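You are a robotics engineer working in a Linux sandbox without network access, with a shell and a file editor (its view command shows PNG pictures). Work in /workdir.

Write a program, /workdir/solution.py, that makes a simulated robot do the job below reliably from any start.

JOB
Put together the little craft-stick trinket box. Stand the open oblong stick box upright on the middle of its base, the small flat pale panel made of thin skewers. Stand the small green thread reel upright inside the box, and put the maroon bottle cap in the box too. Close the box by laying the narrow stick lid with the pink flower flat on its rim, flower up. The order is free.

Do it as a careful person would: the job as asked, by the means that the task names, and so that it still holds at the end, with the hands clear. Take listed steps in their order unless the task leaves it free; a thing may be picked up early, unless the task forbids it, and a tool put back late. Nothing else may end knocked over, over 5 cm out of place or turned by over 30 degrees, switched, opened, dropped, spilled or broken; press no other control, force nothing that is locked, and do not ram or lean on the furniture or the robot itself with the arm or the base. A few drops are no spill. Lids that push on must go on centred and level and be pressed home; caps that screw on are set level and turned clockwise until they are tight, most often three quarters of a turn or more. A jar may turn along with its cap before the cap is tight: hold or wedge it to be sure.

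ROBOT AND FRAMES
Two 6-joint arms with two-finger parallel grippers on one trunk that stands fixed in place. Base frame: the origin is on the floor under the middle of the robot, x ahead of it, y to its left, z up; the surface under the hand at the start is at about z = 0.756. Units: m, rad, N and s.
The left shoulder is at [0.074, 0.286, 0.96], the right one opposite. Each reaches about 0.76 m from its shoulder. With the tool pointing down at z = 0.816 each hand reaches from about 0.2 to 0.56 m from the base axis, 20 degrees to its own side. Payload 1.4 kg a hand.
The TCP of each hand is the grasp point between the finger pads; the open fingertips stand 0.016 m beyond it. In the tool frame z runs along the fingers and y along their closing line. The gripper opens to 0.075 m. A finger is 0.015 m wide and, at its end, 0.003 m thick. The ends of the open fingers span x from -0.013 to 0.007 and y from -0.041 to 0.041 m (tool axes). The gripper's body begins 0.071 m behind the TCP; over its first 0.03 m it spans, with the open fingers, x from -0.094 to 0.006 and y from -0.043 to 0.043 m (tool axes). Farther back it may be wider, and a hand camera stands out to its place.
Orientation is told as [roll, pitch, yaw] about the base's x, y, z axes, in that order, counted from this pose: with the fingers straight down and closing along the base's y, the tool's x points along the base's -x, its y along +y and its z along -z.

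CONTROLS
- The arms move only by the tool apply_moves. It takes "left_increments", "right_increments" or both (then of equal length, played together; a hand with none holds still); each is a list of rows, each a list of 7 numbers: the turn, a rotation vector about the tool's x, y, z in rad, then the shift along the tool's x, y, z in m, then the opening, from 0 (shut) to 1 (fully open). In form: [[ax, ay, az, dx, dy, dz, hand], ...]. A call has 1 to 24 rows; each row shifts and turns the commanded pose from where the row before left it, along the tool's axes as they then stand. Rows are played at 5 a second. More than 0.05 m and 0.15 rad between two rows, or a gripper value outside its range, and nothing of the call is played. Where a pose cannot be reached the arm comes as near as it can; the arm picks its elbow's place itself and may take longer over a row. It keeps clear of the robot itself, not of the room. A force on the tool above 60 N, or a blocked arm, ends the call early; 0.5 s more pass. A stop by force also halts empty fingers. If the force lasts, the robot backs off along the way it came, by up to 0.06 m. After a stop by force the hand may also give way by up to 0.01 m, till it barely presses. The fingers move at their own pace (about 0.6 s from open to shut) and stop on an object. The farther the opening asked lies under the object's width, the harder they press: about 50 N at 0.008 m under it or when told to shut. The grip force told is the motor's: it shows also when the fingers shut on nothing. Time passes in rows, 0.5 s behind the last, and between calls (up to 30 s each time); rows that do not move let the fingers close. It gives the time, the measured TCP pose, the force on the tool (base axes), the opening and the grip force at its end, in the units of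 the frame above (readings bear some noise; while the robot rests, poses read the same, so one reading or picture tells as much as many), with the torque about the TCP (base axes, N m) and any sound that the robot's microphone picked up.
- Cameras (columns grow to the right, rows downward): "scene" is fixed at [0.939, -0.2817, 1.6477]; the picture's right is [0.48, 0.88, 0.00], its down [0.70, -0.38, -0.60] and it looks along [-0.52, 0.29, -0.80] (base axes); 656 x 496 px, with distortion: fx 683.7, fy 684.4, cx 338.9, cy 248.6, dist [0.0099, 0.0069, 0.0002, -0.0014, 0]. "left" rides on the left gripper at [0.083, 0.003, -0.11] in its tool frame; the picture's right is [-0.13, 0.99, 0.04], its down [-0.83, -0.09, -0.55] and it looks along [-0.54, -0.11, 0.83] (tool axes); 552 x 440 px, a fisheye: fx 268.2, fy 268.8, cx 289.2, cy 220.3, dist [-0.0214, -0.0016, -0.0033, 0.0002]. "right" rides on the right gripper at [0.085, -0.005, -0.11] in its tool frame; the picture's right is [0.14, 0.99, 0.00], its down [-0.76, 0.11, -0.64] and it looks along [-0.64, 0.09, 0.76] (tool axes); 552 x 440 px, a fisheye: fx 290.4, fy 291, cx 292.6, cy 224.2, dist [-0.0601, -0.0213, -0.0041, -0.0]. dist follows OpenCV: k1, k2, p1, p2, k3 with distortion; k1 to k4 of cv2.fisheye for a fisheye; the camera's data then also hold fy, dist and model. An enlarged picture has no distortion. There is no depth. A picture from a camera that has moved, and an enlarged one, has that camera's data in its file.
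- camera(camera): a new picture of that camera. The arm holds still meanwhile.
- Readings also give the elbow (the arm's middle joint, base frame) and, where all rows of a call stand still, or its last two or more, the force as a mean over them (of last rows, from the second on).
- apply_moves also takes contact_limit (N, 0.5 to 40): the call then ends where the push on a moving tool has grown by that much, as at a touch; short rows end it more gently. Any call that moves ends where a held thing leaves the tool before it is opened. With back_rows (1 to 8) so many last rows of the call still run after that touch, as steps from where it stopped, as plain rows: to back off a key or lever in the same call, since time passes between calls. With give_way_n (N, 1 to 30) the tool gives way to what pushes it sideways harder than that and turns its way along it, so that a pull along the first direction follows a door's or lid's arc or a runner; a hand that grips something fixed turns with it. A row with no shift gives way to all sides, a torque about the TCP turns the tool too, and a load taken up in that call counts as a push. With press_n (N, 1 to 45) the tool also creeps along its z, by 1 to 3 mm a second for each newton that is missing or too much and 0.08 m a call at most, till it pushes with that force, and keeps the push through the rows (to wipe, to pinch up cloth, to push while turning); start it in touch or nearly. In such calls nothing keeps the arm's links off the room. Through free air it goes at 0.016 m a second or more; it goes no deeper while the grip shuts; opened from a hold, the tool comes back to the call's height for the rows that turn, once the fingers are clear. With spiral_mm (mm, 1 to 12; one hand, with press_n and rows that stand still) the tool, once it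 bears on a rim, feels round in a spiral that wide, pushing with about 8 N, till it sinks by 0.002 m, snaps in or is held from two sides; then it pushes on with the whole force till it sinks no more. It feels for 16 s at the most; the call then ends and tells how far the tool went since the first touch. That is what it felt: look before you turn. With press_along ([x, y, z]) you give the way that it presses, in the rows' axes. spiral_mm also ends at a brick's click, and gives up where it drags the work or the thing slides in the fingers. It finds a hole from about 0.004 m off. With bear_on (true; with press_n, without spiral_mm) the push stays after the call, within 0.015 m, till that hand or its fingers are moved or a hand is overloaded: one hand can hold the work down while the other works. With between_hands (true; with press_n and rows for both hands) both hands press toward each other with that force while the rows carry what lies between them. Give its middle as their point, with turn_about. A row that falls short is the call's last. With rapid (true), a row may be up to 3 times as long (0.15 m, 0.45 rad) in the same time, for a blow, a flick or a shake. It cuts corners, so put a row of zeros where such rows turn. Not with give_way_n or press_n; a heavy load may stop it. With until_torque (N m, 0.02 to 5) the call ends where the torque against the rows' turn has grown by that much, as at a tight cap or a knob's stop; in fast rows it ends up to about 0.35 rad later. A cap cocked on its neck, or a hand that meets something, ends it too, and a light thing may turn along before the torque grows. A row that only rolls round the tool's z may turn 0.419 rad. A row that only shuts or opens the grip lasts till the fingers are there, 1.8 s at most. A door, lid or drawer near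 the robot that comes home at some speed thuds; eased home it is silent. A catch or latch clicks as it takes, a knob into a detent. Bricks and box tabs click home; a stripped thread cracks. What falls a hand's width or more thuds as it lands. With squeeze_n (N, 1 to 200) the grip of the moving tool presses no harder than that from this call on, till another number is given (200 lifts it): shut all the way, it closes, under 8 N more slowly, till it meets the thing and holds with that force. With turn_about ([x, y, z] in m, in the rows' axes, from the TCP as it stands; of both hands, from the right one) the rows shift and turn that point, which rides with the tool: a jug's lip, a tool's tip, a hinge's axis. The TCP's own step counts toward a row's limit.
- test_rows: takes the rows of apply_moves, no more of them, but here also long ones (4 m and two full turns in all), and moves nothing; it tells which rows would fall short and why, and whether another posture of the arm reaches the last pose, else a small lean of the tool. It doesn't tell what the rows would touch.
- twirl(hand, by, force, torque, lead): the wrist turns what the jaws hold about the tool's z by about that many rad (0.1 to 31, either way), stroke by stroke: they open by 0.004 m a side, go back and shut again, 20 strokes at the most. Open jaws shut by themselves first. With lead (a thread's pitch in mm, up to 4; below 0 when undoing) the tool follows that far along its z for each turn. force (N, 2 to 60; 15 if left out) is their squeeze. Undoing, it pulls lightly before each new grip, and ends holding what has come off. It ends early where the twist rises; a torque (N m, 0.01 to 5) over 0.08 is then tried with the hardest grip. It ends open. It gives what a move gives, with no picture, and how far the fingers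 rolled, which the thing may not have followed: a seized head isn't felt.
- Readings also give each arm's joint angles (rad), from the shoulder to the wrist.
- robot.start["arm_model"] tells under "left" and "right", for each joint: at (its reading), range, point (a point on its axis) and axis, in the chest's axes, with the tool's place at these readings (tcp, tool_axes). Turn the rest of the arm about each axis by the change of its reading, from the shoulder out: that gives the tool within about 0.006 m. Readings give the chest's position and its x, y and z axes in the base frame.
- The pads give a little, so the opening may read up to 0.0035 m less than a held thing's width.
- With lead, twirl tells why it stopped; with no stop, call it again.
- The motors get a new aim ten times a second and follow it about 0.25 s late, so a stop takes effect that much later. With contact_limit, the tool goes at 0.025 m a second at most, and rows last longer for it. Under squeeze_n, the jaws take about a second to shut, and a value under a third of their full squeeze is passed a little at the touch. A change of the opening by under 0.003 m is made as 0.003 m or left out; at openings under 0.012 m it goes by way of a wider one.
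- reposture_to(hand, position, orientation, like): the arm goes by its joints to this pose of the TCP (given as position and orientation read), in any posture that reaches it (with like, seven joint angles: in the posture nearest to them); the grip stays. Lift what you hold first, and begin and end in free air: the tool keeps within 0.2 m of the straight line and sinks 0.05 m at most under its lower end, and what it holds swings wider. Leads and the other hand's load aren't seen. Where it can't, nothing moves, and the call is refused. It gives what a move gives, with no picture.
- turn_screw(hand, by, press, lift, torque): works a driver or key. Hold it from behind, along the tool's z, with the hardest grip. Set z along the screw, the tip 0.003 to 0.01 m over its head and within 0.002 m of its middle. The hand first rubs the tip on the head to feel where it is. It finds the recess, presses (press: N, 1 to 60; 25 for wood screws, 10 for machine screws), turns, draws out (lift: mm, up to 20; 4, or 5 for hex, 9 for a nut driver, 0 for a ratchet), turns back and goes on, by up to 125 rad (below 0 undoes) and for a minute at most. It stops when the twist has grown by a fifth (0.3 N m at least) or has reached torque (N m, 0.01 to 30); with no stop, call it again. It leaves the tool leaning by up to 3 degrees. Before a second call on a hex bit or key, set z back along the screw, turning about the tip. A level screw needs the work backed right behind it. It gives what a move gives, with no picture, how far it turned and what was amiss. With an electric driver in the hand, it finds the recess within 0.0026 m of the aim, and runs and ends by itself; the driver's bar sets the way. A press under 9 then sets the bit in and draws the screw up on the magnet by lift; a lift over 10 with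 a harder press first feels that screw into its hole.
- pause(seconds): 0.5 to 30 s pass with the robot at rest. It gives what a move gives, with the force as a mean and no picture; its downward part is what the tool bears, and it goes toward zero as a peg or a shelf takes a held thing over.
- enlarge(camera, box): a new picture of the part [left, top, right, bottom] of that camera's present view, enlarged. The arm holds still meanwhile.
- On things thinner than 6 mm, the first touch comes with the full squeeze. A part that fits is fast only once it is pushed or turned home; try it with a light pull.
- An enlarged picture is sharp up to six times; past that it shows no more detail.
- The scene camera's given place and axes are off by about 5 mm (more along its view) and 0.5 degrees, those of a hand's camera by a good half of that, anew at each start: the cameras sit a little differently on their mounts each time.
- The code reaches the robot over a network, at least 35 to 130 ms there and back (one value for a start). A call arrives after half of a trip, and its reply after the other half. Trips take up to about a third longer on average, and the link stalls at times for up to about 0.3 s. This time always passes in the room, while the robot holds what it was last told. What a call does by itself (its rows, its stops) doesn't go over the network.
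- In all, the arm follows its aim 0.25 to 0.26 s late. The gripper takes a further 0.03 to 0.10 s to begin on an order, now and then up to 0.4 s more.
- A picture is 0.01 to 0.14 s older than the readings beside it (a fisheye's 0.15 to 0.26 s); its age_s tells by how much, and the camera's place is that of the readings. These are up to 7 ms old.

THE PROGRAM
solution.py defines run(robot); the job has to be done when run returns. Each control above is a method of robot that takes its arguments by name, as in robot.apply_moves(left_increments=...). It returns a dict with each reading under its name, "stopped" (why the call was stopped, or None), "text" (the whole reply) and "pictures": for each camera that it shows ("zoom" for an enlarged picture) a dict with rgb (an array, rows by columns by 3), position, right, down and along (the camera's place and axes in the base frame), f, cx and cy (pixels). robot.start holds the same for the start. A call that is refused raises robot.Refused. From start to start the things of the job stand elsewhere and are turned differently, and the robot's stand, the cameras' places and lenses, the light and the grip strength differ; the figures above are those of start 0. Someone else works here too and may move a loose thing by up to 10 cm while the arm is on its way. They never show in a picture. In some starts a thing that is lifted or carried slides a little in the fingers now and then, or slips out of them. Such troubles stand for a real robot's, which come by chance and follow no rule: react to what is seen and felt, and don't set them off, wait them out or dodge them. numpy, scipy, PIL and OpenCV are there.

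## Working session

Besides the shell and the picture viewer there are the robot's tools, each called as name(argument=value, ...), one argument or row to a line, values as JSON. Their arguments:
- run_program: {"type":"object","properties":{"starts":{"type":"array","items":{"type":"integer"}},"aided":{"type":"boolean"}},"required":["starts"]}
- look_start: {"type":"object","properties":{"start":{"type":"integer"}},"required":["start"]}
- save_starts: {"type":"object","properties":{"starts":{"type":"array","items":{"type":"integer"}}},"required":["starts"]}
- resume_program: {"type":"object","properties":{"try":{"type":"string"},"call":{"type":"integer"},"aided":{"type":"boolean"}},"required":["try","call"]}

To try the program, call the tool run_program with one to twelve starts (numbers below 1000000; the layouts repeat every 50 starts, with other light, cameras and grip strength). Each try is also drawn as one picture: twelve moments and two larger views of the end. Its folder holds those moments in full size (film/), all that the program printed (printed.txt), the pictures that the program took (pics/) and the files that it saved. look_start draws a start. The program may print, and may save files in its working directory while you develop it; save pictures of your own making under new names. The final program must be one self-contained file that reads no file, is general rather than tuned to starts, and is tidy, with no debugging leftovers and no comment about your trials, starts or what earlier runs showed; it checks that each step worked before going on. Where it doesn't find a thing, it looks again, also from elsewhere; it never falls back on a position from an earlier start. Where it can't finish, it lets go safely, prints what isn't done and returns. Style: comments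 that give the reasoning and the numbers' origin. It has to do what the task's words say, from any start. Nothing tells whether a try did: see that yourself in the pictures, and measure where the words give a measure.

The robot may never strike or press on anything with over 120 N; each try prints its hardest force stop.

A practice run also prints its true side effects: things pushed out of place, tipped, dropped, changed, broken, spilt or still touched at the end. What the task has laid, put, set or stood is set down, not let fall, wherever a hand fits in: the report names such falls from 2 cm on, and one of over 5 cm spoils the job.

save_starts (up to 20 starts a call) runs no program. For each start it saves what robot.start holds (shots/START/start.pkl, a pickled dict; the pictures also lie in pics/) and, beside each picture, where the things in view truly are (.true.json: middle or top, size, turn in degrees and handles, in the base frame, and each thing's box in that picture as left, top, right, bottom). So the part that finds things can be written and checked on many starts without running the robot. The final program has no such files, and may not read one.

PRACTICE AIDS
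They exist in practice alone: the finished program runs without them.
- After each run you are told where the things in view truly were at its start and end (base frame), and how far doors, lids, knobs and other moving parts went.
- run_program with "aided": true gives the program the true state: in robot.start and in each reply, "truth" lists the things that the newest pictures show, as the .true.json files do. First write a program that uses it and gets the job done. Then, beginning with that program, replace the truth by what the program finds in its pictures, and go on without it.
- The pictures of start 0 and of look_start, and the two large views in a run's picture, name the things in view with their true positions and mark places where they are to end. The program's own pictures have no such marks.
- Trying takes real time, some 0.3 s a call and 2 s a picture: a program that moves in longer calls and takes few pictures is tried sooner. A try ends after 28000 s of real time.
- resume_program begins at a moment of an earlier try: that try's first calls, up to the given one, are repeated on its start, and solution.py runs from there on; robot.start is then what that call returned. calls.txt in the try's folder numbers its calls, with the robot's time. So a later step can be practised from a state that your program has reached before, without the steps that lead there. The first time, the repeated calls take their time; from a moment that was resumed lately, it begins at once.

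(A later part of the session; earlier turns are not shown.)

```bash
cd /workdir && cat src/e_plan.py
```

```text
# ---------------------------------------------------------------- ways to hold and to put each thing

TABLE_LEVEL = 0.76  # within 1 cm; the hands' cameras tell the rest
NEVER = 1000.0
TURNS = np.arange(0, 360, 15) * DEG
LEANS = np.array([0, 10, 20, 30, 35, 40, 45]) * DEG
# Firm enough for things of 3 to 30 g, and far from denting them (N).
SQUEEZE = {BOX: 25, LID: 18, REEL: 15, FALLEN_REEL: 15, CAP: 12}
# How much the fingers open to let go; in the box there is little room for it.
RELEASE = {BOX: 9 * MM, LID: 12 * MM, REEL: 4 * MM, FALLEN_REEL: 16 * MM, CAP: 7 * MM}


class Grip:
    """The hand's pose in the thing's frame, the gap to come with, the width held, and a cost."""

    def __init__(self, kind, point, yaw, lean, gap, width, cost):
        self.kind, self.hand = kind, hand_pose(np.array(point) * MM, yaw, lean)
        self.tip, self.gap, self.width = point[2] * MM, gap * MM, width * MM
        # The camera looks down at 57 degrees less the lean, and under 20 it hardly tells distance.
        self.cost = cost + (lean / (36 * DEG)) ** 8


def box_grips():
    """By one wall, with the fingertips clear of what is inside, or across the whole box."""
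    grips = []
    for a, b in sides(list((np.array(BOX_OUTSIDE) + BOX_INSIDE) / 2)):
        yaw, long = np.arctan2(*(b - a)[::-1]), np.linalg.norm(b - a) > 70
        for share in (0.3, 0.5, 0.7) if long else (0.5,):
            grips += [Grip("wall", (*(a + share * (b - a)), 33), yaw + back, lean, 24, 8.7, 0.5 + abs(share - 0.5))
                      for back in (0, np.pi) for lean in LEANS]
    return grips + [Grip("across", (x, 0, 28), back, lean, 75, 65.2 + 0.115 * x, abs(x) / 50)
                    for x in (-25, 0) for back in (0, np.pi) for lean in LEANS]


def lid_grips():
    """By the flower, like a knob, or by the plate's long edges. The flower slopes across the
    lid, so it holds only while the fingers close within 40 degrees of the lid's length. At the
    edges the fingertips are on the table, as near to the heavy end as they can be without
    touching the flower, which begins at x = 12 and is 28 high."""
    grips = []
    for lean in LEANS:
        grips += [Grip("flower", (*FLOWER, 8), (side + off) * DEG, lean, 56, 36, 1.5 * (off / 40) ** 2)
                  for side in (90, 270) for off in (0, -20, 20, -40, 40)]
        for yaw, spill in ((0, 7 + 28 * np.tan(max(42 * DEG - lean, 0))), (np.pi, 5 + 28 * np.tan(lean))):
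            for x in sorted({min(10 - spill, -4), -30}):
                grips.append(Grip("edges", (x, 0, 0), yaw, lean, 58, 40.3 + 0.11 * x, 0.5 - x / 40 + 2 * lean))
    return grips


def fallen_reel_grips():
    """Round its middle, so that a change of lean tips it up, or by the top of its flanges."""
    leans = np.arange(-30, 41, 10) * DEG
    return ([Grip("round", (0, 0, 12), back, lean, gap, 30, cost)
             for back in (0, np.pi) for lean in leans for gap, cost in ((48, 0), (35, 3))]
            + [Grip("flanges", (0, 0, 23), side * DEG, lean, gap, 19.5, cost)
               for side in (90, 270) for lean in leans for gap, cost in ((34, 0), (26, 1))])


GRIPS = {
    BOX: box_grips(),
    LID: lid_grips(),
    FALLEN_REEL: fallen_reel_grips(),
    # The box is too narrow for whole fingers, so the reel is held by its top 7 mm (with a narrow
    # gap to take it from the box), and the cap by its wall unless it lies upside down.
    REEL: [Grip("round", (0, 0, 13), 0, lean, gap, 31.5, cost) for lean in LEANS for gap, cost in ((48, 0), (38, 2))],
    CAP: [Grip("wall", (0, side * 16.5, 3), 0, lean, 16, 3.3, 0) for lean in LEANS for side in (-1, 1)]
    + [Grip("round", (0, 0, 6), 0, lean, 50, 34, 2) for lean in LEANS],
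}


def crowding(hands, gap, give=0.0):
    """Cost of hand poses (in the box's frame) by the room left between the fingers and the
    walls. With `give`, fingers may nudge the light box aside by that much."""
    points = carried(hands, finger_points(gap, range(0, 48, 2)))
    room = -(points @ BOX_WELL[:, :3].T + BOX_WELL[:, 3]).max(-1)
    room = np.where(points[..., 2] < BOX_TOP * MM, room, 1).min(-1)
    return ramp(room, 4 * MM, 0) ** 2 + 2 * (1 - room / (1.2 * MM)).clip(0) + NEVER * (room < -give)


class Goal:
    """Where a thing is to go: a choice of poses, with costs, in the frame of what it is put on."""

    def __init__(self, base, poses, costs=0.0, inside=False):
        self.base, self.poses, self.costs, self.inside = base, np.array(poses), np.zeros(len(poses)) + costs, inside

    def costs_with(self, hand, gap, give=0.0):
        """Cost of each pose with the hand at this pose in the thing's frame."""
        return self.costs + (crowding(self.poses @ hand, gap, give) if self.inside else 0)


def in_box(x, most):
    """On the floor, or some mm over it where the fingers could not open any lower."""
    choices = [(yaw, up) for yaw in range(0, 360, 10) for up in range(0, most + 1, 3)]
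    return Goal(BOX, [flat(x * MM, 0, (BOX_FLOOR + up) * MM, yaw * DEG) for yaw, up in choices],
                [up / 6 + (up / 9) ** 2 for _, up in choices], inside=True)


def lengthwise(base, height, offs, costs, reversed_cost):
    return Goal(base, [flat(0, 0, height * MM, (end + off) * DEG) for end in (0, 180) for off in offs],
                np.r_[costs, np.add(costs, reversed_cost)])


# The box is 77 long inside: the cap (35) goes in the narrow end and the reel (32) in the wide one,
# where the fingers fit beside it. The box's feet only just fit on the panel and the lid only rests
# on the short rim sticks, so both go lengthwise; a few degrees off are allowed where reach is short.
GOALS = {
    CAP: in_box(-19.5, 30),
    REEL: in_box(19.5, 15),
    BOX: lengthwise(PANEL, PANEL_TOP, (0, -4, 4, -7, 7), (0, 0.8, 0.8, 2.5, 2.5), 0),
    LID: lengthwise(BOX, BOX_SEAT, (0, -4, 4), (0, 1.5, 1.5), 0.5),
}
LEVEL = 4 * DEG  # what tilts more than this does not lie flat


def skew(thing, base):
    return abs(wrap(yaw_of(thing) - yaw_of(base), np.pi))


def stands_on(box, panel, ease=1.0):
    """The box's feet are all on the panel while it is within 1 cm of the middle and 14 degrees of lengthwise."""
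    return apart(box, panel) < ease * 8 * MM and skew(box, panel) < ease * 11 * DEG and tilt_of(box) < LEVEL


def closes(lid, box, ease=1.0):
    """The lid overlaps each short rim stick by 11 mm, so within 7 to 9 mm of the middle it lies safely."""
    return apart(lid, box) < ease * 7 * MM and skew(lid, box) < ease * 10 * DEG and tilt_of(lid) < 1.5 * LEVEL


def over(thing, place, point):
    """Whether a point lies over the thing's footprint."""
    faces = thing.solids[0]
    return bool((faces[:, :3] @ np.r_[apply(inv(place), point)[:2], MM] + faces[:, 3] < 0).all())


# ---------------------------------------------------------------- the table

class Ground:
    """How high things stand on the table, from one scene picture. What is not paper is taken as
    an obstacle: narrow ones are low, like the peg; wide ones reach as high as the picture allows."""

    CELL, CORNER, SHAPE = 4 * MM, np.array([0.25, -0.7]), (160, 350)

    def __init__(self, picture, places):
        self.places, self.cache = dict(places), {}
        grid = np.dstack([np.indices(self.SHAPE).transpose(1, 2, 0) * self.CELL + self.CORNER,
                          np.full(self.SHAPE, TABLE_LEVEL)])

        def covered(height):
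            pixels = picture.project(apply(inv(picture.pose), grid + UP * height))
            return ~picture.shows(pixels, 0) | (sample(picture.maps["paper"], pixels) < 0.5)

        foot = covered(0)
        for thing, place in places.items():
            for faces in thing.solids:
                foot &= ~hidden(apply(inv(place), picture.pose[:3, 3]), apply(inv(place), grid), faces, 8 * MM)
        narrow, wide = (cv2.morphologyEx(foot.astype(np.uint8), cv2.MORPH_OPEN, disc) > 0
                        for disc in (np.ones((2, 2)), self.disc(14 * MM)))
        # What shows before a good stretch of paper has begun is the floor, not something on the table.
        wide &= np.cumsum(~foot, axis=0) * self.CELL > 0.15
        self.clutter = np.where(narrow, 15 * MM, 0).astype(np.float32)
        for height in np.arange(20, 110, 10) * MM:
            self.clutter[wide] = height
            wide &= covered(height)

    def update(self, thing, place):
        self.places[thing], self.cache = place, {}

    def disc(self, radius):
        size = 2 * round(radius / self.CELL) + 1
        return cv2.getStructuringElement(cv2.MORPH_ELLIPSE, (size, size))

    def height_at(self, points, margin, without):
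        """The highest obstacle within `margin` of each point."""
        if (margin, without) not in self.cache:
            heights = self.clutter.copy()
            for thing, place in self.places.items():
                for part in thing.body if thing not in without else ():
                    corners = apply(place, part)
                    cells = ((corners[:, :2] - self.CORNER) / self.CELL).round().astype(np.int32)
                    patch = cv2.fillConvexPoly(np.zeros_like(heights), cv2.convexHull(cells[:, ::-1].copy()), 1.0)
                    heights = np.maximum(heights, patch * np.float32(corners[:, 2].max() - TABLE_LEVEL))
            self.cache[margin, without] = cv2.dilate(heights, self.disc(margin))
        cells = ((points[..., :2] - self.CORNER) / self.CELL).round().astype(int).clip(0, np.array(self.SHAPE) - 1)
        return self.cache[margin, without][cells[..., 0], cells[..., 1]]

    def overlap(self, hands, points, margin, without):
        """How far the hand (`points`, tool axes) would have to rise to pass over all obstacles."""
        spots = carried(hands, points)
        heights = self.height_at(spots, margin, without)
        return np.where(heights > 0, heights + TABLE_LEVEL - spots[..., 2], -1).max(-1)

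    def free_spots(self, thing, known):
        """Places with room for the thing, with a cost for tight ones. Pale floor looks like
        paper, so they keep between and behind points that are `known` to be on the table."""
        edges = ConvexHull(np.vstack([known, known + (0.1, 0)])).equations
        points = np.mgrid[0.3:0.7:0.02, -0.4:0.4:0.02].reshape(2, -1).T
        points = points[(points @ edges[:, :2].T + edges[:, 2]).max(1) < -15 * MM]
        spots = np.array([flat(*point, TABLE_LEVEL, yaw) for point in points for yaw in TURNS]).reshape(-1, 4, 4)
        cover = carried(spots, thing.footprint)
        beyond = (cover[..., :2] @ edges[:, :2].T + edges[:, 2]).max((1, 2))
        cost = 4 * ramp(beyond, 0, 25 * MM) ** 2 + NEVER * (beyond > 25 * MM)
        for margin, price in ((12, NEVER), (20, 3), (28, 1), (44, 0.3)):
            cost += price * (self.height_at(cover, margin * MM, (thing,)).max(1) > 0)
        return spots[cost < NEVER], cost[cost < NEVER]

    def stances(self, arm, hands, gap, without):
        """Cost of working at these hand poses, by the arm's stretch and the room round the hand."""
        # Palm and camera keep off the table, and the fingers close along a level line.
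        lowest = (hands[..., 2, :3] @ hand_points(gap)[-9:].T).min(-1) + hands[..., 2, 3] - TABLE_LEVEL
        cost = arm.strain(hands) + 8 * ramp(lowest, 32 * MM, 12 * MM) ** 2
        cost += NEVER * ((lowest < 12 * MM) | (np.abs(hands[..., 2, 1]) > 0.5))
        able = cost < NEVER
        for margin, price in ((4, 10), (12, 2), (24, 0.5)):
            overlap = self.overlap(hands[able], hand_points(gap), margin * MM, without)
            cost[able] += price * ramp(overlap, -6 * MM, 6 * MM)
        return cost


# ---------------------------------------------------------------- choosing the next move

Move = namedtuple("Move", "cost thing arm grip place goal")


class Planner:
    """Chooses arm, grip and place by their costs. A thing that no one grip can take to its
    goal is first set down where another grip or the other hand can."""

    HANDLING = 2.5  # the cost of one more pick and put

    def __init__(self, arms, ground, places, known, failures):
        self.arms, self.ground, self.places, self.known, self.failures = arms, ground, places, known, failures

    def handling(self, thing):
        """Costs as [arm, grip] of a pick and put. A move that has failed is soon varied, and a
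        kind of grip that has failed is given up after two tries."""
        return np.array([[self.HANDLING + grip.cost + 0.4 * self.failures[arm, grip] ** 2
                          + 6 * self.failures[thing, grip.kind] ** 2 for grip in GRIPS[thing]] for arm in self.arms])

    def holding(self, thing, places, without=()):
        """Costs as [place, arm, grip] of holding the thing at the places."""
        return np.stack([np.stack([self.ground.stances(arm, places @ grip.hand, grip.gap, (thing, *without))
                                   for grip in GRIPS[thing]], -1) for arm in self.arms], 1)

    def putting(self, thing, places, goal):
        """Costs as [place, arm, grip] of the thing's best pose on a base that stands at the places."""
        cost = np.full((len(places), len(self.arms), len(GRIPS[thing])), NEVER)
        for k, grip in enumerate(GRIPS[thing]):
            gap = grip.width + RELEASE[thing]
            own = goal.costs_with(grip.hand, gap)
            best = [p for p in np.argsort(own)[:20] if own[p] < NEVER]
            for a, arm in enumerate(self.arms if best else ()):
                hands = places[:, None] @ (goal.poses[best] @ grip.hand)
                cost[:, a, k] = (self.ground.stances(arm, hands, gap, (thing, goal.base)) + own[best]).min(1)
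        return cost

    def taking(self, thing):
        """The ways the thing may count as turned where it is, and the costs of taking it there."""
        place, box = self.places[thing], self.places[BOX]
        places = np.array([place] if thing.spin else [place @ flat(0, 0, 0, yaw) for yaw in TURNS])
        on_box = thing is not BOX and over(BOX, box, place[:3, 3])
        cost = self.holding(thing, places, (BOX,) * on_box) + self.handling(thing)
        for k, grip in enumerate(GRIPS[thing] if on_box else ()):
            cost[:, :, k] += crowding(inv(box) @ places @ grip.hand, grip.gap, 8 * MM)[:, None]
        return places, cost

    def finishing(self, thing):
        return self.putting(thing, self.places[GOALS[thing].base][None], GOALS[thing])[0]

    def stopovers(self, thing, start):
        """Free spots with their [spot, arm, grip] costs of getting there and of leaving again."""
        spots, tight = self.ground.free_spots(thing, self.known)
        stance = leave = self.holding(thing, spots)
        if not thing.spin:
            same = (np.abs(spots[:, None, :2, 3] - spots[:, :2, 3]) < MM).all(-1)
            leave = np.array([stance[row].min(0) for row in same]).reshape(stance.shape)
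        return spots, start + stance + tight[:, None, None], leave + self.handling(thing)

    def choose(self, thing, places, source, options):
        total, costs, goal = min(options, key=lambda option: option[0])
        a, k = np.unravel_index(costs.argmin(), costs.shape)
        return Move(total, thing, self.arms[a], GRIPS[thing][k], places[source[:, a, k].argmin()], goal)

    def move(self, thing, aside=False):
        """The best move toward the thing's goal or, with `aside`, out of the way."""
        places, source = self.taking(thing)
        start, end = source.min(0), self.finishing(thing)
        options = [((start + end).min() + NEVER * aside, start + end, GOALS[thing])]
        if options[0][0] > 2 * self.HANDLING + start.min():
            spots, there, leave = self.stopovers(thing, start)
            totals = there.min((1, 2), initial=NEVER) + (leave + end).min((1, 2), initial=NEVER)
            options += [(totals[s], there[s], Goal(None, spots[s:s + 1])) for s in np.argsort(totals)[:1]]
        return self.choose(thing, places, source, options)

    def move_to_stand_up(self):
        """A fallen reel is set down on the edge of one flange, tipped so far (over 32 degrees)
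        that it comes to stand. Where there is no room for that grip it is first laid down elsewhere."""
        places, source = self.taking(FALLEN_REEL)
        spots, tight = self.ground.free_spots(FALLEN_REEL, self.known)
        tight = 2 * tight + 3 * np.linalg.norm(spots[:, :2, 3] - places[0, :2, 3], axis=1)
        few, options = np.argsort(tight)[:1000], [(NEVER, source[0], None)]
        for angle, extra in ((0, 2 * self.HANDLING), (-60, 0), (60, 0), (-50, 1.5), (50, 1.5)):
            tipped = pose(R=turn((0, angle * DEG, 0))) @ pose(-UP * 16 * MM)
            ends = spots[few] @ raised(tipped, -apply(tipped, FALLEN_REEL.corners)[:, 2].min())
            there = source[0] + self.holding(FALLEN_REEL, ends) + tight[few, None, None] + extra
            options += [(cost.min(), cost, Goal(None, [end])) for cost, end in zip(there, ends)]
        return self.choose(FALLEN_REEL, places, source, options)

    def move_to_fill(self, things):
        """The next move toward having these things in the box. Fingers fit in it only at a few
        angles, so the box is first taken to wherever filling it and going on is easiest."""
        starts = {thing: self.taking(thing)[1].min(0) for thing in things}

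        def via(start, end):
            direct = (start + end).min((-1, -2))
            return np.minimum(direct, start.min((-1, -2)) + 2 * self.HANDLING + end.min((-1, -2)))

        def filling(boxes):
            return sum(via(starts[thing], self.putting(thing, boxes, GOALS[thing])) for thing in things)

        places, source = self.taking(BOX)
        end, panel = self.finishing(BOX), self.places[PANEL]
        stay = filling(places)[0] + (0 if stands_on(places[0], panel) else via(source[0], end))
        options = [(NEVER, source[0], None)]
        if stay > (len(things) + 1) * self.HANDLING and all(start.min() < NEVER for start in starts.values()):
            spots, there, leave = self.stopovers(BOX, source[0])
            few = np.argsort(there.min((1, 2), initial=NEVER) + via(leave, end))[:600]
            totals = there[few].min((1, 2), initial=NEVER) + via(leave[few], end) + filling(spots[few])
            options += [(total, there[s], Goal(None, spots[s:s + 1])) for total, s in zip(totals, few)]
            if not any(apart(self.places[thing], panel) < PANEL.radius for thing in things):
                for seat, extra in zip(GOALS[BOX].poses, GOALS[BOX].costs):
                    there = source[0] + self.putting(BOX, panel[None], Goal(PANEL, [seat], extra))[0]
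                    options.append((there.min() + filling((panel @ seat)[None])[0], there, Goal(PANEL, [seat])))
        best = self.choose(BOX, places, source, options)
        note("fill plan: stay", round(stay, 1), "move", round(best.cost, 1))
        return best if best.cost < min(stay - 1, NEVER) else self.move(things[0])
```

```bash
cd /workdir && head -c 29000 src/f_job.py
```

```text
# ---------------------------------------------------------------- recognising a thing

# Shares of an outline that lie on edges: the right pose gives 0.65 or more, a wrong one under 0.45.
# A plain circle fits more easily: 0.75 or more where it is right, up to 0.55 on other things.
LEAST_FIT, SURE_FIT = {BOX: 0.5, PANEL: 0.5, LID: 0.5, REEL: 0.62, FALLEN_REEL: 0.6, CAP: 0.58}, 0.8
HALF_TURN = flat(0, 0, 0, np.pi)

# A pose to try, the covariance of its error, by how much its fit must be better to count, and
# whether it takes the thing to lie level.
Trial = namedtuple("Trial", "place doubt handicap level", defaults=[False])


def doubt_of(thing, sideways, upward, tilt, yaw):
    doubt = spread(sideways, sideways, upward, 0, 0, yaw if thing.spin else 1e-4)
    doubt[3:5, 3:5] = tilt
    return doubt


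def lying(thing, guesses, upward, tilt, may_slant=True):
    """Trials for a thing near these guesses: it lies level (as well as the covariance `tilt`
    knows that) or aslant on something, which is far less likely unless the guess is aslant."""
    guesses = [guess @ end for guess in guesses for end in [pose()] + [HALF_TURN] * (thing is BOX)]
    level = doubt_of(thing, 12 * MM, upward, tilt, 6 * DEG)
    aslant = doubt_of(thing, 12 * MM, max(upward, 5 * MM), spread(8 * DEG, 8 * DEG), 6 * DEG)
    return ([Trial(levelled(guess), level, 0, True) for guess in guesses]
            + [Trial(guess, aslant, 0.15 if tilt_of(guess) < LEVEL else 0.02) for guess in guesses if may_slant])


def recognise(camera, view, thing, trials, blockers, on_paper):
    """The trial that fits an enlarged picture best, with the pose and covariance found, or None."""
    found, pictures, outline = None, [], thing.outline if on_paper else thing.marks
    best = LEAST_FIT[thing] - 0.13 * (thing is CAP and not on_paper)  # deep in the box's shadow
    for guess, doubt, handicap, level in trials:
        picture = next((picture for spot, picture in pictures if np.linalg.norm(spot - guess[:3, 3]) < 10 * MM), None)
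        if picture is None:
            picture = camera.close_up(apply(view @ guess, thing.corners), 18 * MM)
            pictures.append((guess[:3, 3], picture))
        place, after, share = (fit_thoroughly if level else fit)(picture, outline, view, guess, doubt, blockers)
        note("  fit", thing.name, handicap, round(share, 2), step_to(guess, place) / np.repeat([MM, DEG], 3), picture=picture, items=[(outline, view @ place)], blockers=blockers, trial=(thing.name, view, guess, doubt, place))
        if share - handicap > best and abs(place[2, 3] - guess[2, 3]) < 3.5 * np.sqrt(doubt[2, 2]) + MM:
            best, found = share - handicap, Trial(place, after, handicap, level)
        if best > SURE_FIT - handicap:
            break
    return found


def is_low(place):
    """Whether a thing is on the table rather than on the box."""
    return place[2, 3] < TABLE_LEVEL + 28 * MM


def settled(thing, place):
    """Whether a thing (at this pose in the box's frame) is in the box as it should be. The cap
    has to leave the reel its room."""
    if thing is REEL:
        return tilt_of(place) < 2 * LEVEL and place[2, 3] < (BOX_FLOOR + 6) * MM
    return place[0, 3] < -14 * MM and place[2, 3] < (BOX_FLOOR + 12) * MM


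# ---------------------------------------------------------------- the job

class Job:
    """Works in rounds: look at the table, choose one move, make it. So each move is checked by
    the next look, and whatever went wrong in it is simply what the next round starts from.
    `places` are as the scene camera sees them; each arm has its own small `bias` from that."""

    def __init__(self, robot):
        self.arms = [Arm(robot, "left"), Arm(robot, "right")]
        self.scene = Camera(robot, "scene")
        self.places, self.surveyed, self.last_seen, self.contents = {}, {}, {}, {}
        self.failures, self.seatings = Counter(), Counter()
        self.put_in, self.lid_carried, self.ground, self.known = set(), False, None, np.zeros((0, 2))

    # -- the view from the scene camera

    def park(self, arm):
        """Beside its shoulder the arm is out of the other's way and of the scene camera's view."""
        yaw = np.sign(arm.shoulder[1]) * 65 * DEG
        goal = hand_pose(arm.shoulder + turn(UP * yaw) @ [0.29, 0, 0], yaw, 0)
        if np.linalg.norm(arm.read[:3, 3] - goal[:3, 3]) < 0.03:
            return
        low = TABLE_LEVEL + 95 * MM - apply(arm.tool, TIP)[2]
        if low > 0:
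            arm.rise(*np.linspace(0, low, int(low / (12 * MM)) + 2)[1:])
        path = arm.route(arm.tool, goal, 35 * MM)
        floor = np.minimum(arm.tool[2, 3] + np.arange(len(path)) * 30 * MM, goal[2, 3])
        arm.glide([arm.within_reach(raised(T, max(0, z - T[2, 3]))) for T, z in zip(path, floor)])

    def make_way_for(self, arm):
        for other in self.arms:
            if other is not arm:
                self.park(other)

    def perches(self):
        """How a lid that has been carried may rest on the box: level on the rim, with an end or
        a side sunk in down to the contents, or leaning on it from the table."""
        rests = ((BOX_SEAT, 0, 0), (34, 0, -17), (37, 0, 13), (38, 22, 0), (38, -22, 0), (24, 0, 33), (24, 0, -33))
        return [raised(levelled(self.last_seen[BOX]), height * MM) @ pose(R=turn((roll * DEG, pitch * DEG, 0)))
                for height, roll, pitch in rests if self.lid_carried]

    def trials_from_afar(self, picture, thing, rest, extent, blockers):
        """Most things are just where the fixed camera last saw them; else they are searched for."""
        view = inv(picture.pose)
        if thing in self.surveyed and is_low(self.surveyed[thing]) == is_low(rest):
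            yield Trial(self.surveyed[thing], doubt_of(thing, MM / 2, MM / 2, spread(1e-4, 1e-4), DEG / 2), -0.1)
        # Any board in the clutter has a panel's edges, but without paper all round it scores under 0.5.
        spots = search(picture, thing, view, rest, extent, blockers, is_low(rest))
        guesses = [place for score, place in spots if score > max(0.4 * spots[0][0], 0.55 * (thing is PANEL))]
        if thing in self.last_seen and thing.spin and is_low(self.last_seen[thing]) == is_low(rest):
            guesses.insert(0, self.last_seen[thing])
        guesses = [guess for guess in guesses if thing.outline.in_view(view @ guess, blockers).mean() > 0.2]
        yield from lying(thing, guesses, 10 * MM, spread(DEG / 2, DEG / 2), thing in (BOX, LID))

    def survey(self):
        """Finds all things that the scene camera can see; what lies on top is found first, and
        what it hides is tried a second time."""
        for arm in self.arms:
            self.park(arm)
        picture, found = self.scene.whole(), {}
        view, eye = inv(picture.pose), picture.pose[:3, 3]
        table = flat(0.49, 0, TABLE_LEVEL), (0.25, 0.52)  # the part that the arms reach
        on_box = [(LID, rest, (0.11, 0.11)) for rest in self.perches()]
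        others = [(thing, *table) for thing in (BOX, PANEL, REEL, CAP, LID, BOX, FALLEN_REEL)]
        for thing, rest, extent in on_box[:1] + [(LID, *table)] + on_box[1:] + others:
            if thing in found or thing is FALLEN_REEL and (REEL in found or REEL in self.contents):
                continue
            # From afar a thing's distance is unsure, so what may hide it is drawn 2 % nearer.
            blockers = [(view @ pose(0.02 * (eye - place[:3, 3])) @ place, faces)
                        for other, place in found.items() if other is not PANEL for faces in other.solids]
            trials = self.trials_from_afar(picture, thing, rest, extent, blockers)
            best = recognise(self.scene, view, thing, trials, blockers, is_low(rest))
            if best:
                found[thing] = levelled(best.place) if best.level else best.place
        self.surveyed, self.places = found, self.stacked(found, eye)
        self.ground = Ground(picture, self.places)
        if not len(self.known):
            self.known = np.vstack([self.known] + [apply(place, thing.corners)[:, :2] for thing, place in self.places.items()])
        self.last_seen.update(self.places)
        note("survey", places=self.places)

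    @staticmethod
    def stacked(found, eye):
        """Puts each thing where its ray from the camera meets the level of what it lies on."""
        def on(level, thing):
            sunk = (thing.corners @ found[thing][2, :3]).min()
            ray = found[thing][:3, 3] - eye
            return pose(eye + ray * (level - sunk - eye[2]) / ray[2], found[thing][:3, :3])

        places = {}
        for thing in [thing for thing in (PANEL, BOX, LID, REEL, FALLEN_REEL, CAP) if thing in found]:
            options = [on(TABLE_LEVEL, thing)]
            for base, top in ((PANEL, PANEL_TOP), (BOX, BOX_SEAT)):
                if base in places:
                    place = on(places[base][2, 3] + top * MM + (thing.corners @ found[thing][2, :3]).min(), thing)
                    options += [place] if over(base, places[base], place[:3, 3]) else []
            places[thing] = options[-1]
        return places

    # -- the view from a hand

    def sight(self, arm, thing, guess, reach=0.0, walls=()):
        """Where a thing near the guess is for this arm, or None. With `reach` it is searched for
        that far round. `walls` are the solids about a thing in the box, whose floor tells its height."""
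        view, tilt, on_paper = arm.view @ inv(arm.tool), arm.tilt_doubt(), is_low(pose(-arm.bias) @ guess) and not walls
        blockers = arm.blockers() + [(view @ place, faces) for place, faces in walls]
        # Between two looks from near by, only the gears' play of 3 or 4 mm changes where it seems
        # to be, unless the first look was a poor one.
        trials = [Trial(guess, doubt_of(thing, play * MM, play * MM / 2, tilt, 2 * DEG), handicap, tilt_of(guess) < DEG)
                  for play, handicap in ((3, 0), (8, 0.12))]
        if reach:
            picture = arm.camera.whole()
            spots = search(picture, thing, view, guess, (reach, reach), blockers, on_paper)
            spots.sort(key=lambda spot: 0.2 * apart(spot[1], guess) / reach - spot[0])
            note("  search", thing.name, [(round(float(s), 2), ((g - guess)[:2, 3] / MM).round().tolist()) for s, g in spots], picture=picture)
            upward = (2 if walls else 4 if arm.bias_known else 10) * MM
            trials = lying(thing, [place for _, place in spots] + [guess], upward, tilt)
        best = recognise(arm.camera, view, thing, trials, blockers, on_paper)
        if not best:
            return None
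        place = best.place
        if best.level:
            in_hand = inv(arm.tool) @ place
            if thing not in (CAP, FALLEN_REEL) and not walls and arm.prospect(thing, place, arm.tool)[0] > 0.5:
                arm.learn_tilt(turn_of(place[:3, :3] @ turn(-UP * yaw_of(place)))[:2], best.doubt[3:5, 3:5])
            place = levelled(arm.tool @ in_hand)
        # Of the poses that look alike, the one nearest to the guess keeps the chosen grip valid.
        turned = wrap(yaw_of(guess) - yaw_of(place))
        note("look", thing.name, np.array(arm.prospect(thing, place, arm.tool)) / (0.01, MM), truth=(arm, thing, place))
        return place @ flat(0, 0, 0, thing.spin * round(turned / thing.spin) if thing.spin else turned)

    def find(self, arm, thing):
        """A first look at a thing. It searches 12 cm round, since things get moved. Returns the
        pose (or None) and whether the thing is farther off than the errors of arm and camera explain."""
        guess = pose(arm.bias) @ self.places[thing]
        seen = self.sight(arm, thing, guess, 0.12)
        if seen is None:
            return None, True
        shift = seen[:3, 3] - guess[:3, 3]
        moved = (apart(seen, guess) > (24 if arm.bias_known else 34) * MM
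                 or abs(wrap(yaw_of(seen) - yaw_of(guess))) > 12 * DEG)
        arm.bias = arm.bias + (np.r_[shift[:2].clip(-4 * MM, 4 * MM), shift[2]] if moved else shift)
        arm.bias_known |= not moved
        # Most of the bias is the scene camera's, so it is the best guess for the other arm too.
        for other in self.arms:
            other.bias = other.bias if other.bias_known else arm.bias
        note("  bias", arm.side, arm.bias / MM, "shift", shift / MM, moved)
        return seen, moved

    def follow(self, arm, thing, seen):
        """A fresh look at a thing that the hand is near; where too little of it shows, the last one holds."""
        fresh = self.sight(arm, thing, seen)
        if fresh is None and arm.prospect(thing, seen, arm.tool)[0] > 0.5:
            fresh = self.sight(arm, thing, seen, 20 * MM)
            if fresh is None:
                raise Trouble(f"the {thing.name} is no longer there")
        return seen if fresh is None else fresh

    def check_hold(self, arm, needed=True, walls=(), first=False):
        """Makes sure that the thing is still in the fingers, and finds how it sits there. Mostly
        that is as the first look showed, and is then kept, since edges behind it would draw it
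        off bit by bit. But it may have slid along the pads or swung about the line between them."""
        thing = arm.load
        self.last_seen[thing] = pose(-arm.bias) @ levelled(arm.tool @ arm.held)
        if not arm.holds():
            raise Trouble(f"the {thing.name} slipped out")
        slides = [pose((x * MM, 0, z * MM)) for x, z in ((0, 8), (-8, 4), (8, 4), (0, 16))]
        swings = [pose(TIP / 2, turn((0, angle * DEG, 0))) @ pose(-TIP / 2) for angle in (-12, 12, -25, 25)]
        loose = spread(4 * MM, 1.5 * MM, 4 * MM, 2 * DEG, 5 * DEG, 2 * DEG)
        trials = [Trial(arm.held, spread(*(1.5 if first else 0.3) * np.repeat([MM, DEG], 3)), -0.12)]
        trials += [Trial(arm.held, loose, -0.04 if first else 0.1)]
        trials += [Trial(change @ arm.held, loose, 0.1) for change in slides + swings if needed]
        blockers = arm.blockers(with_load=False) + [(arm.view @ inv(arm.tool) @ place, faces) for place, faces in walls]
        over_box = apart(self.last_seen[thing], self.last_seen[BOX]) < 2 * BOX.radius and not is_low(self.last_seen[thing])
        best = recognise(arm.camera, arm.view, thing, trials, blockers, not (thing is LID and over_box))
        if not best and needed:
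            raise Trouble(f"the {thing.name} has shifted in the fingers")
        if best and (first or best.handicap > 0):
            arm.held = best.place
        note("hold", thing.name, round(arm.gap / MM, 1), best and best.handicap, truth=(arm, thing, arm.tool @ arm.held))

    def look_down_on(self, place, turned_from=()):
        """Brings a hand's camera as steeply over the place as reach allows, if it can with a
        heading other than those given, and returns its arm."""
        hands = np.array([hand_pose(place[:3, 3] + turn(UP * yaw) @ (beyond, 0, up), yaw, lean) for yaw in TURNS
                          for lean in LEANS for beyond in (0, 0.03, 0.06, 0.09) for up in (0.085, 0.12, 0.16)])
        rim = apply(levelled(place), np.array(ring((0, 0), 50, BOX_TOP, 12)) * MM)
        stale = [sum(3 * (abs(wrap(heading(hand) - yaw)) < 50 * DEG) for yaw in turned_from) for hand in hands]
        options = []
        for arm in self.arms:
            rays, lens = (hands @ inv(arm.view))[:, :3, 3] - place[:3, 3], arm.camera.lens
            framed = lens.shows(lens.project(carried(arm.view @ np.linalg.inv(hands), rim)), 20).mean(-1)
            cost = self.ground.stances(arm, hands, FULL_GAP, ()) + stale + 15 * (1 - framed)
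            cost += 6 * np.hypot(*rays.T[:2]) / rays[:, 2] + 10 * rays[:, 2]
            options.append((cost.min(), arm, hands[cost.argmin()]))
        cost, arm, hand = min(options, key=lambda option: option[0])
        if cost >= NEVER:
            return None
        self.make_way_for(arm)
        arm.opening = 1.0
        self.travel(arm, pose(arm.bias) @ hand, ())
        arm.calibrate()
        return arm

    def walls(self, box):
        """The solids of a box at this pose and of what is in it."""
        things = [(box @ place, faces) for thing, place in self.contents.items() for faces in thing.solids]
        return things + [(box, faces) for faces in BOX_WALLS]

    def inspect(self):
        """Looks into the box, from up to three sides, for what was put there or is not on the table."""
        before, self.contents, headings = self.contents, {}, []
        outside = [thing for thing, place in self.places.items() if not over(BOX, self.places[BOX], place[:3, 3])]
        wanted = [thing for thing in (REEL, CAP) if thing in self.put_in or not set(forms(thing)) & set(outside)]
        while wanted and len(headings) < 3:
            arm = self.look_down_on(self.places[BOX], headings)
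            if not arm:
                break
            headings.append(heading(arm.tool))
            box, moved = self.find(arm, BOX)
            if moved:
                self.contents = before
                raise Trouble("the box is not where it was")
            for thing, form in [(thing, form) for thing in wanted for form in forms(thing)]:
                seen = self.sight(arm, form, box @ pose(UP * BOX_FLOOR * MM), 0.03, self.walls(box)) if thing in wanted else None
                if seen is not None and over(BOX, box, seen[:3, 3]):
                    self.contents[form] = inv(box) @ seen
                    wanted.remove(thing)
                    note("inside", form.name, self.contents[form][:3, 3] / MM, round(tilt_of(self.contents[form]) / DEG), inbox=thing)
        # A cap that was seen in the box before, and is not on the table, is hidden by the reel.
        if wanted == [CAP] and self.contents and CAP in before and CAP not in outside:
            self.contents[CAP] = before[CAP]
        self.places.update({thing: self.places[BOX] @ place for thing, place in self.contents.items()})
        self.put_in = set(self.contents)

    def require(self, thing):
        """What the scene camera does not show is searched for with the hands' cameras: first
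        where it last was, then over the part of the table that the arms reach."""
        if set(forms(thing)) & set(self.places):
            return
        points = [self.last_seen[thing][:2, 3]] if thing in self.last_seen else []
        points += [(x, y) for y in (0, 0.2, -0.2, 0.38, -0.38) for x in (0.53, 0.38)]
        for rest in self.perches() * (thing is LID) + [flat(x, y, TABLE_LEVEL) for x, y in points]:
            arm = self.look_down_on(flat(*rest[:2, 3], TABLE_LEVEL))
            for form in forms(thing) if arm else ():
                seen = self.sight(arm, form, pose(arm.bias) @ rest, 0.14)
                if seen is not None:
                    self.places[form] = self.last_seen[form] = pose(-arm.bias) @ seen
                    self.ground.update(form, self.places[form])
                    return
        raise Stuck(f"the {thing.name} is not to be found")

    # -- moving about

    def headroom(self, arm, hands, without):
        """How far hand and load have to rise from these poses to pass 12 mm over all that is near."""
        points = hand_points(max(arm.gap, arm.opening * FULL_GAP))
        if arm.load:
            points = np.vstack([points, apply(arm.held, arm.load.footprint)])
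        return (self.ground.overlap(pose(-arm.bias) @ np.array(hands), points, 16 * MM, without) + 12 * MM).clip(0)

    def travel(self, arm, goal, without, land=True):
        """Takes the hand to the goal, passing over what stands in between; a load stays as low as it can."""
        path = arm.route(arm.tool, goal, 10 * MM)
        steps = np.arange(len(path))
        lift = (self.headroom(arm, path, without) - 6 * MM * np.abs(steps[:, None] - steps)).max(1)
        path = [arm.within_reach(raised(T, up)) for T, up in zip(path, lift)]
        arm.glide(path[:-1:2 if arm.load else 3] + path[-1:] + [arm.within_reach(goal)] * land)

    def lower(self, arm, aim, end, tight, tolerance):
        """Lowers the hand in short steps until it is `end` over the pose that `aim` gives anew
        for each height, or until it stalls. Below the height `tight` it goes on only while it
        is lined up within the tolerance. Returns the height that is left."""
        goal, height, asked, stalls, touches, entered = None, tight + 1, 0.0, 0, 0, False
        for count in range(50):
            last, goal, before = goal, aim(height), height
            if entered and height < 6 * MM and apart(goal, last) < 8 * MM:
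                # So low, things may already touch. Going after what is being dragged along would
                # never end, so the aim stays where it is and the tolerance soon widens.
                goal, touches = pose((*last[:2, 3], goal[2, 3]), goal[:3, :3]), touches + 1
            miss = step_to(arm.tool @ arm.centre(), goal @ arm.centre())
            height = -miss[2]
            off = max(np.linalg.norm(miss[:2]) / tolerance, np.linalg.norm(miss[3:]) / (3 * DEG))
            off /= 1 + count / 25 + max(touches - 1, 0) / 3
            if apart(arm.within_reach(raised(goal, min(height, tight))), goal) > 2 * tolerance:
                raise Trouble(f"that is too far for the {arm.side} arm")
            if asked > 1.5 * MM:
                stalls = stalls + 1 if before - height < 0.3 * asked else 0
            note("  miss", miss / np.repeat([MM, DEG], 3), "press", round(arm.pressure() / MM, 1), "stalls", stalls, "lead", arm.lead() * 1e3, "margins", np.array(arm.margins(arm.read)) / (MM, DEG))
            if height < end + MM and off < 1.5 or stalls >= 3 and arm.pressure() > 3 * MM or stalls >= 5:
                return height
            if height > tight + 8 * MM:
                to = max(tight + 5 * MM, height - 20 * MM)
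            elif off < 1:
                to, entered = max(end - MM, height - (6 if height > 8 * MM and not stalls else 3.5) * MM), True
            else:
                # Going up turns the shoulder back, which spoils the aim: it is done seldom and then amply.
                to = max(end, height - 0.5 * MM) if entered or height > tight - 2 * MM else tight + 12 * MM
            asked = height - to
            arm.correct(raised(goal, to))
        raise Trouble("the hand does not get lined up")

    def pick(self, move):
        arm, thing, grip = move.arm, move.thing, move.grip
        self.places[thing], arm.opening = move.place, 1.0
        self.travel(arm, raised(pose(arm.bias) @ move.place @ grip.hand, 70 * MM - grip.tip), ())
        arm.calibrate()
        # What is in the box is mostly hidden, so the box is followed in its stead.
        inside = thing in self.contents
        guide, offset = (BOX, inv(self.places[BOX]) @ move.place) if inside else (thing, pose())
        seen, moved = self.find(arm, guide)
        if moved:
            raise Trouble(f"the {guide.name} is not where it was")
        arm.set_gap(grip.gap, squeeze_n=SQUEEZE[thing])

        def aim(height):
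            nonlocal seen
            seen = self.follow(arm, guide, seen)
            return seen @ offset @ grip.hand

        # A grip at the table's level goes down until the fingertips touch.
        tight = 5 * MM + guide.height - offset[2, 3] - grip.tip
        if self.lower(arm, aim, 0 if grip.tip else -5 * MM, tight, 2.2 * MM) > 3.5 * MM:
            raise Misgrip(f"the fingers do not get down beside the {thing.name}")
        held = inv(arm.tool) @ seen @ offset
        arm.set_gap(0)
        note("  gap", arm.gap / MM, "expected", grip.width / MM)
        if abs(arm.gap - grip.width) > min(5 * MM, 0.6 * grip.width):
            arm.set_gap(grip.gap)
            raise Misgrip(f"the fingers did not get the {thing.name}")
        # Closing has drawn the thing to the middle between the fingers.
        held[1, 3] = inv(grip.hand)[1, 3]
        arm.load, arm.grip, arm.held, arm.hold_gap = thing, grip, held, arm.gap
        self.contents.pop(thing, None)
        self.put_in.discard(thing)
        self.lid_carried |= thing is LID
        arm.rise(*np.array((3, 9, 18, 27, 36, 45) if inside else (3, 9, 18)) * MM)
        self.check_hold(arm, first=True)

    def best_seat(self, arm, goal, base):
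        """The goal's pose that is best for the way in which the thing is held."""
        hand, gap = inv(arm.centre()), arm.gap + RELEASE[arm.load]
        cost = self.ground.stances(arm, base @ goal.poses @ hand, gap, (arm.load, goal.base))
        cost += goal.costs_with(hand, gap, 1.5 * MM)
        note("  seat cost", round(cost.min(), 1), goal.poses[cost.argmin()][:3, 3] / MM, round(yaw_of(goal.poses[cost.argmin()]) / DEG))
        if cost.min() >= NEVER:
            raise Trouble(f"the {arm.load.name} cannot be put there with this grip")
        return goal.poses[cost.argmin()]

    def lookout(self, arm, goal, tried):
        """A low place near the goal from where the camera sees the base well past the load."""
        thing, base = arm.load, goal.base
        guess = pose(arm.bias) @ self.places[base]
        hand = guess @ self.best_seat(arm, goal, self.places[base]) @ inv(arm.centre())
        low = raised(hand, guess[2, 3] + 20 * MM - (hand @ arm.held)[2, 3])
        hands = np.array([low] + [pose(point) @ low for r in (0.03, 0.06, 0.09, 0.12) for point in ring((0, 0), r, 0, 12)])
        hands[:, 2, 3] += self.headroom(arm, hands, (thing,)) + 4 * MM
        share, vagueness = np.transpose([arm.prospect(base, guess, T) for T in hands])
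        cost = self.ground.stances(arm, pose(-arm.bias) @ hands, arm.gap, (thing,)) + 8 * ramp(share, 0.75, 0) + vagueness / MM
        cost += [10 * apart(T, hand) + 5 * apart(T, arm.tool) + sum(3 * (apart(T, old) < 45 * MM) for old in tried)
                 for T in hands]
        return hands[cost.argmin()]

    def approach(self, arm, goal):
        """Finds the base with the hand's camera, from a second place if the first shows it badly."""
        base, found, tried = goal.base, None, []
        while len(tried) < 2:
            tried.append(self.lookout(arm, goal, tried))
            self.travel(arm, tried[-1], (arm.load,), land=False)
            self.check_hold(arm)
            seen, _ = self.find(arm, base)
            if seen is not None and tilt_of(seen) < LEVEL:
                found = seen
                self.places[base] = self.last_seen[base] = pose(-arm.bias) @ seen
                self.ground.update(base, self.places[base])
                if arm.prospect(base, seen, arm.tool)[1] < 2 * MM:
                    break
        if found is None:
            raise Trouble(f"the {base.name} is not where it was")
        return found

    def put(self, arm, goal):
        thing, base = arm.load, goal.base
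        seen = self.approach(arm, goal) if base else pose(arm.bias)
        seat = self.best_seat(arm, goal, pose(-arm.bias) @ seen)
        clear = 15 * MM + (base.height - seat[2, 3] if base else 5 * MM)

        def entry(height):
            # Into the box it goes 5 mm nearer to the middle, and over to its end once under the rim.
            return pose((-np.sign(seat[0, 3]) * 5 * MM * ramp(height, 16 * MM, 28 * MM) * goal.inside, 0, 0)) @ seat

        def aim(height):
            nonlocal seen
            if base:
                seen = self.follow(arm, base, seen)
            self.check_hold(arm, False, self.walls(seen) * goal.inside)
            return seen @ entry(height) @ inv(arm.centre())

        self.travel(arm, raised(seen @ entry(clear) @ inv(arm.centre()), clear), (thing,))
        self.check_hold(arm)
        # The bare table's height is felt. Fingertips beside the lid's plate stay over the rim.
        end = -25 * MM if not base else 2.5 * MM if apply(arm.tool, TIP)[2] - (arm.tool @ arm.held)[2, 3] < 4 * MM and thing is LID else 0
        left = self.lower(arm, aim, end, clear - 8 * MM, (1.5 if base else 2.5) * MM)
        note("  at seat", step_to(arm.tool @ arm.centre(), seen @ seat) / np.repeat([MM, DEG], 3), truth=(arm, thing, arm.tool @ arm.held))
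        if base and left > 7 * MM:
            arm.rise(clear / 3, 2 * clear / 3, clear)
            raise Trouble(f"something is in the way of the {thing.name}")
        self.seatings[thing] += bool(base)
        if goal.inside:
            self.put_in.add(thing)
        self.let_go(arm)

    def let_go(self, arm):
        """Fingers that cannot open are between the box's walls and would take the box along, so
        they try a little higher; for the same reason they narrow again once over the reel."""
        thing, wide = arm.load, min(arm.gap + RELEASE[arm.load], FULL_GAP)
        for _ in range(4):
            arm.set_gap(wide)
            note("  opened", arm.gap / MM, "of", wide / MM)
            if arm.gap > wide - 0.5 * MM:
                break
            arm.set_gap(0)
            arm.correct(raised(arm.tool, 3 * MM))
        else:
            arm.set_gap(wide)
        arm.load, start = None, arm.tool
        for up in (4, 9, 15):
            arm.correct(raised(start
```

```bash
cd /workdir && tail -c +29001 src/f_job.py
```

```text
, up * MM))
        if thing is REEL:
            arm.set_gap(20 * MM)
            if arm.gap > 25 * MM:
                arm.set_gap(wide)
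        for up in (24, 34):
            arm.correct(raised(start, up * MM))

    def set_aside(self, arm):
        """Gets rid of a load that cannot go to its goal: at a free spot near by, else right here."""
        thing = arm.load
        spots, tight = self.ground.free_spots(thing, self.known)
        here = (pose(-arm.bias) @ arm.tool @ arm.held)[:2, 3]
        try:
            if not len(spots):
                raise Trouble("there is no free spot")
            self.put(arm, Goal(None, spots, tight + 10 * np.linalg.norm(spots[:, :2, 3] - here, axis=1)))
        except Trouble:
            if arm.holds():
                down = arm.within_reach(raised(arm.tool, TABLE_LEVEL + arm.bias[2] - (arm.tool @ arm.held)[2, 3]))
                self.lower(arm, lambda height: down, -25 * MM, 10 * MM, 5 * MM)
                self.let_go(arm)

    # -- what to do next

    def covered(self):
        return LID in self.places and BOX in self.places and over(BOX, self.places[BOX], self.places[LID][:3, 3])

    def ease(self, thing):
        """The limits widen by up to 30 % for a thing that has been seated again, and for a closed
        box, so that a reading near them does not undo good work over and over."""
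        return 1 + 0.3 * ramp(self.seatings[thing] + 2 * (thing is BOX and self.covered()), 1, 3)

    def box_seated(self):
        return BOX in self.places and PANEL in self.places and stands_on(self.places[BOX], self.places[PANEL], self.ease(BOX))

    def box_closed(self):
        return self.covered() and closes(self.places[LID], self.places[BOX], self.ease(LID))

    def unsettled(self):
        """What has still to be put in the box, in order. Beside a reel that stands well, the cap
        may lie as it likes, as long as it stays under the lid."""
        good = {thing for thing, place in self.contents.items() if settled(thing, place)}
        if REEL in good and CAP in self.contents and apply(self.contents[CAP], CAP.corners)[:, 2].max() < (BOX_SEAT - 3) * MM:
            return []
        return [thing for thing in (CAP, REEL) if thing not in good]

    def next_move(self):
        """The next move, or None when all is done."""
        self.require(BOX)
        self.require(PANEL)
        if self.lid_carried:
            self.require(LID)
        planner = Planner(self.arms, self.ground, self.places, self.known, self.failures)
        if self.covered():
            if not self.box_seated() or self.unsettled():
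                return planner.move(LID, aside=True)
            return None if self.box_closed() else planner.move(LID)
        if tilt_of(self.places[BOX]) > LEVEL:
            return planner.move(BOX)
        self.inspect()
        things = self.unsettled()
        for thing in things:
            self.require(thing)
        if REEL in things and REEL not in self.places:
            return planner.move_to_stand_up()
        if REEL in things and REEL in self.contents:
            return planner.move(REEL, aside=CAP in things)
        if things:
            return planner.move_to_fill(things)
        if not self.box_seated():
            return planner.move(BOX)
        self.require(LID)
        return planner.move(LID)

    def round(self):
        """Returns whether the job is done."""
        self.survey()
        move = self.next_move()
        if move is None:
            return True
        note("MOVE", move.thing.name, "to", move.goal.base.name if move.goal.base else move.goal.poses[0][:2, 3] * 100, move.arm.side, "lean", round((np.pi - tilt_of(move.grip.hand)) / DEG), "gap", move.grip.gap, "cost", round(move.cost, 1), move.grip.hand[:3, 3] / MM)
        if move.cost >= NEVER:
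            raise Stuck(f"no hand can take the {move.thing.name} where it belongs")
        self.make_way_for(move.arm)
        try:
            self.pick(move)
            self.put(move.arm, move.goal)
        except Trouble as trouble:
            self.failures[move.arm, move.grip] += 1
            self.failures[move.thing, move.grip.kind] += isinstance(trouble, Misgrip)
            if move.arm.load:
                move.arm.set_gap(0)
                if move.arm.holds():
                    self.set_aside(move.arm)
            raise
        return False

    def report(self):
        """Prints what is not done."""
        if not self.box_seated():
            print("Not done: the box does not stand on the middle of its base.")
        for thing in self.unsettled():
            print(f"Not done: the {thing.name} is not in its place in the box.")
        if not self.box_closed():
            print("Not done: the lid does not lie flat on the box.")


def run(robot):
    job = Job(robot)
    # A job takes four to seven moves; the other rounds are for mishaps.
    for _ in range(20):
        try:
            if job.round():
                print("The trinket box is put together.")
                return
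        except Trouble as trouble:
            print(f"Looking again, since {trouble}.")
        except (Stuck, robot.Refused) as reason:
            print(f"Giving up, since {reason}.")
            break
    job.survey()
    job.report()
```

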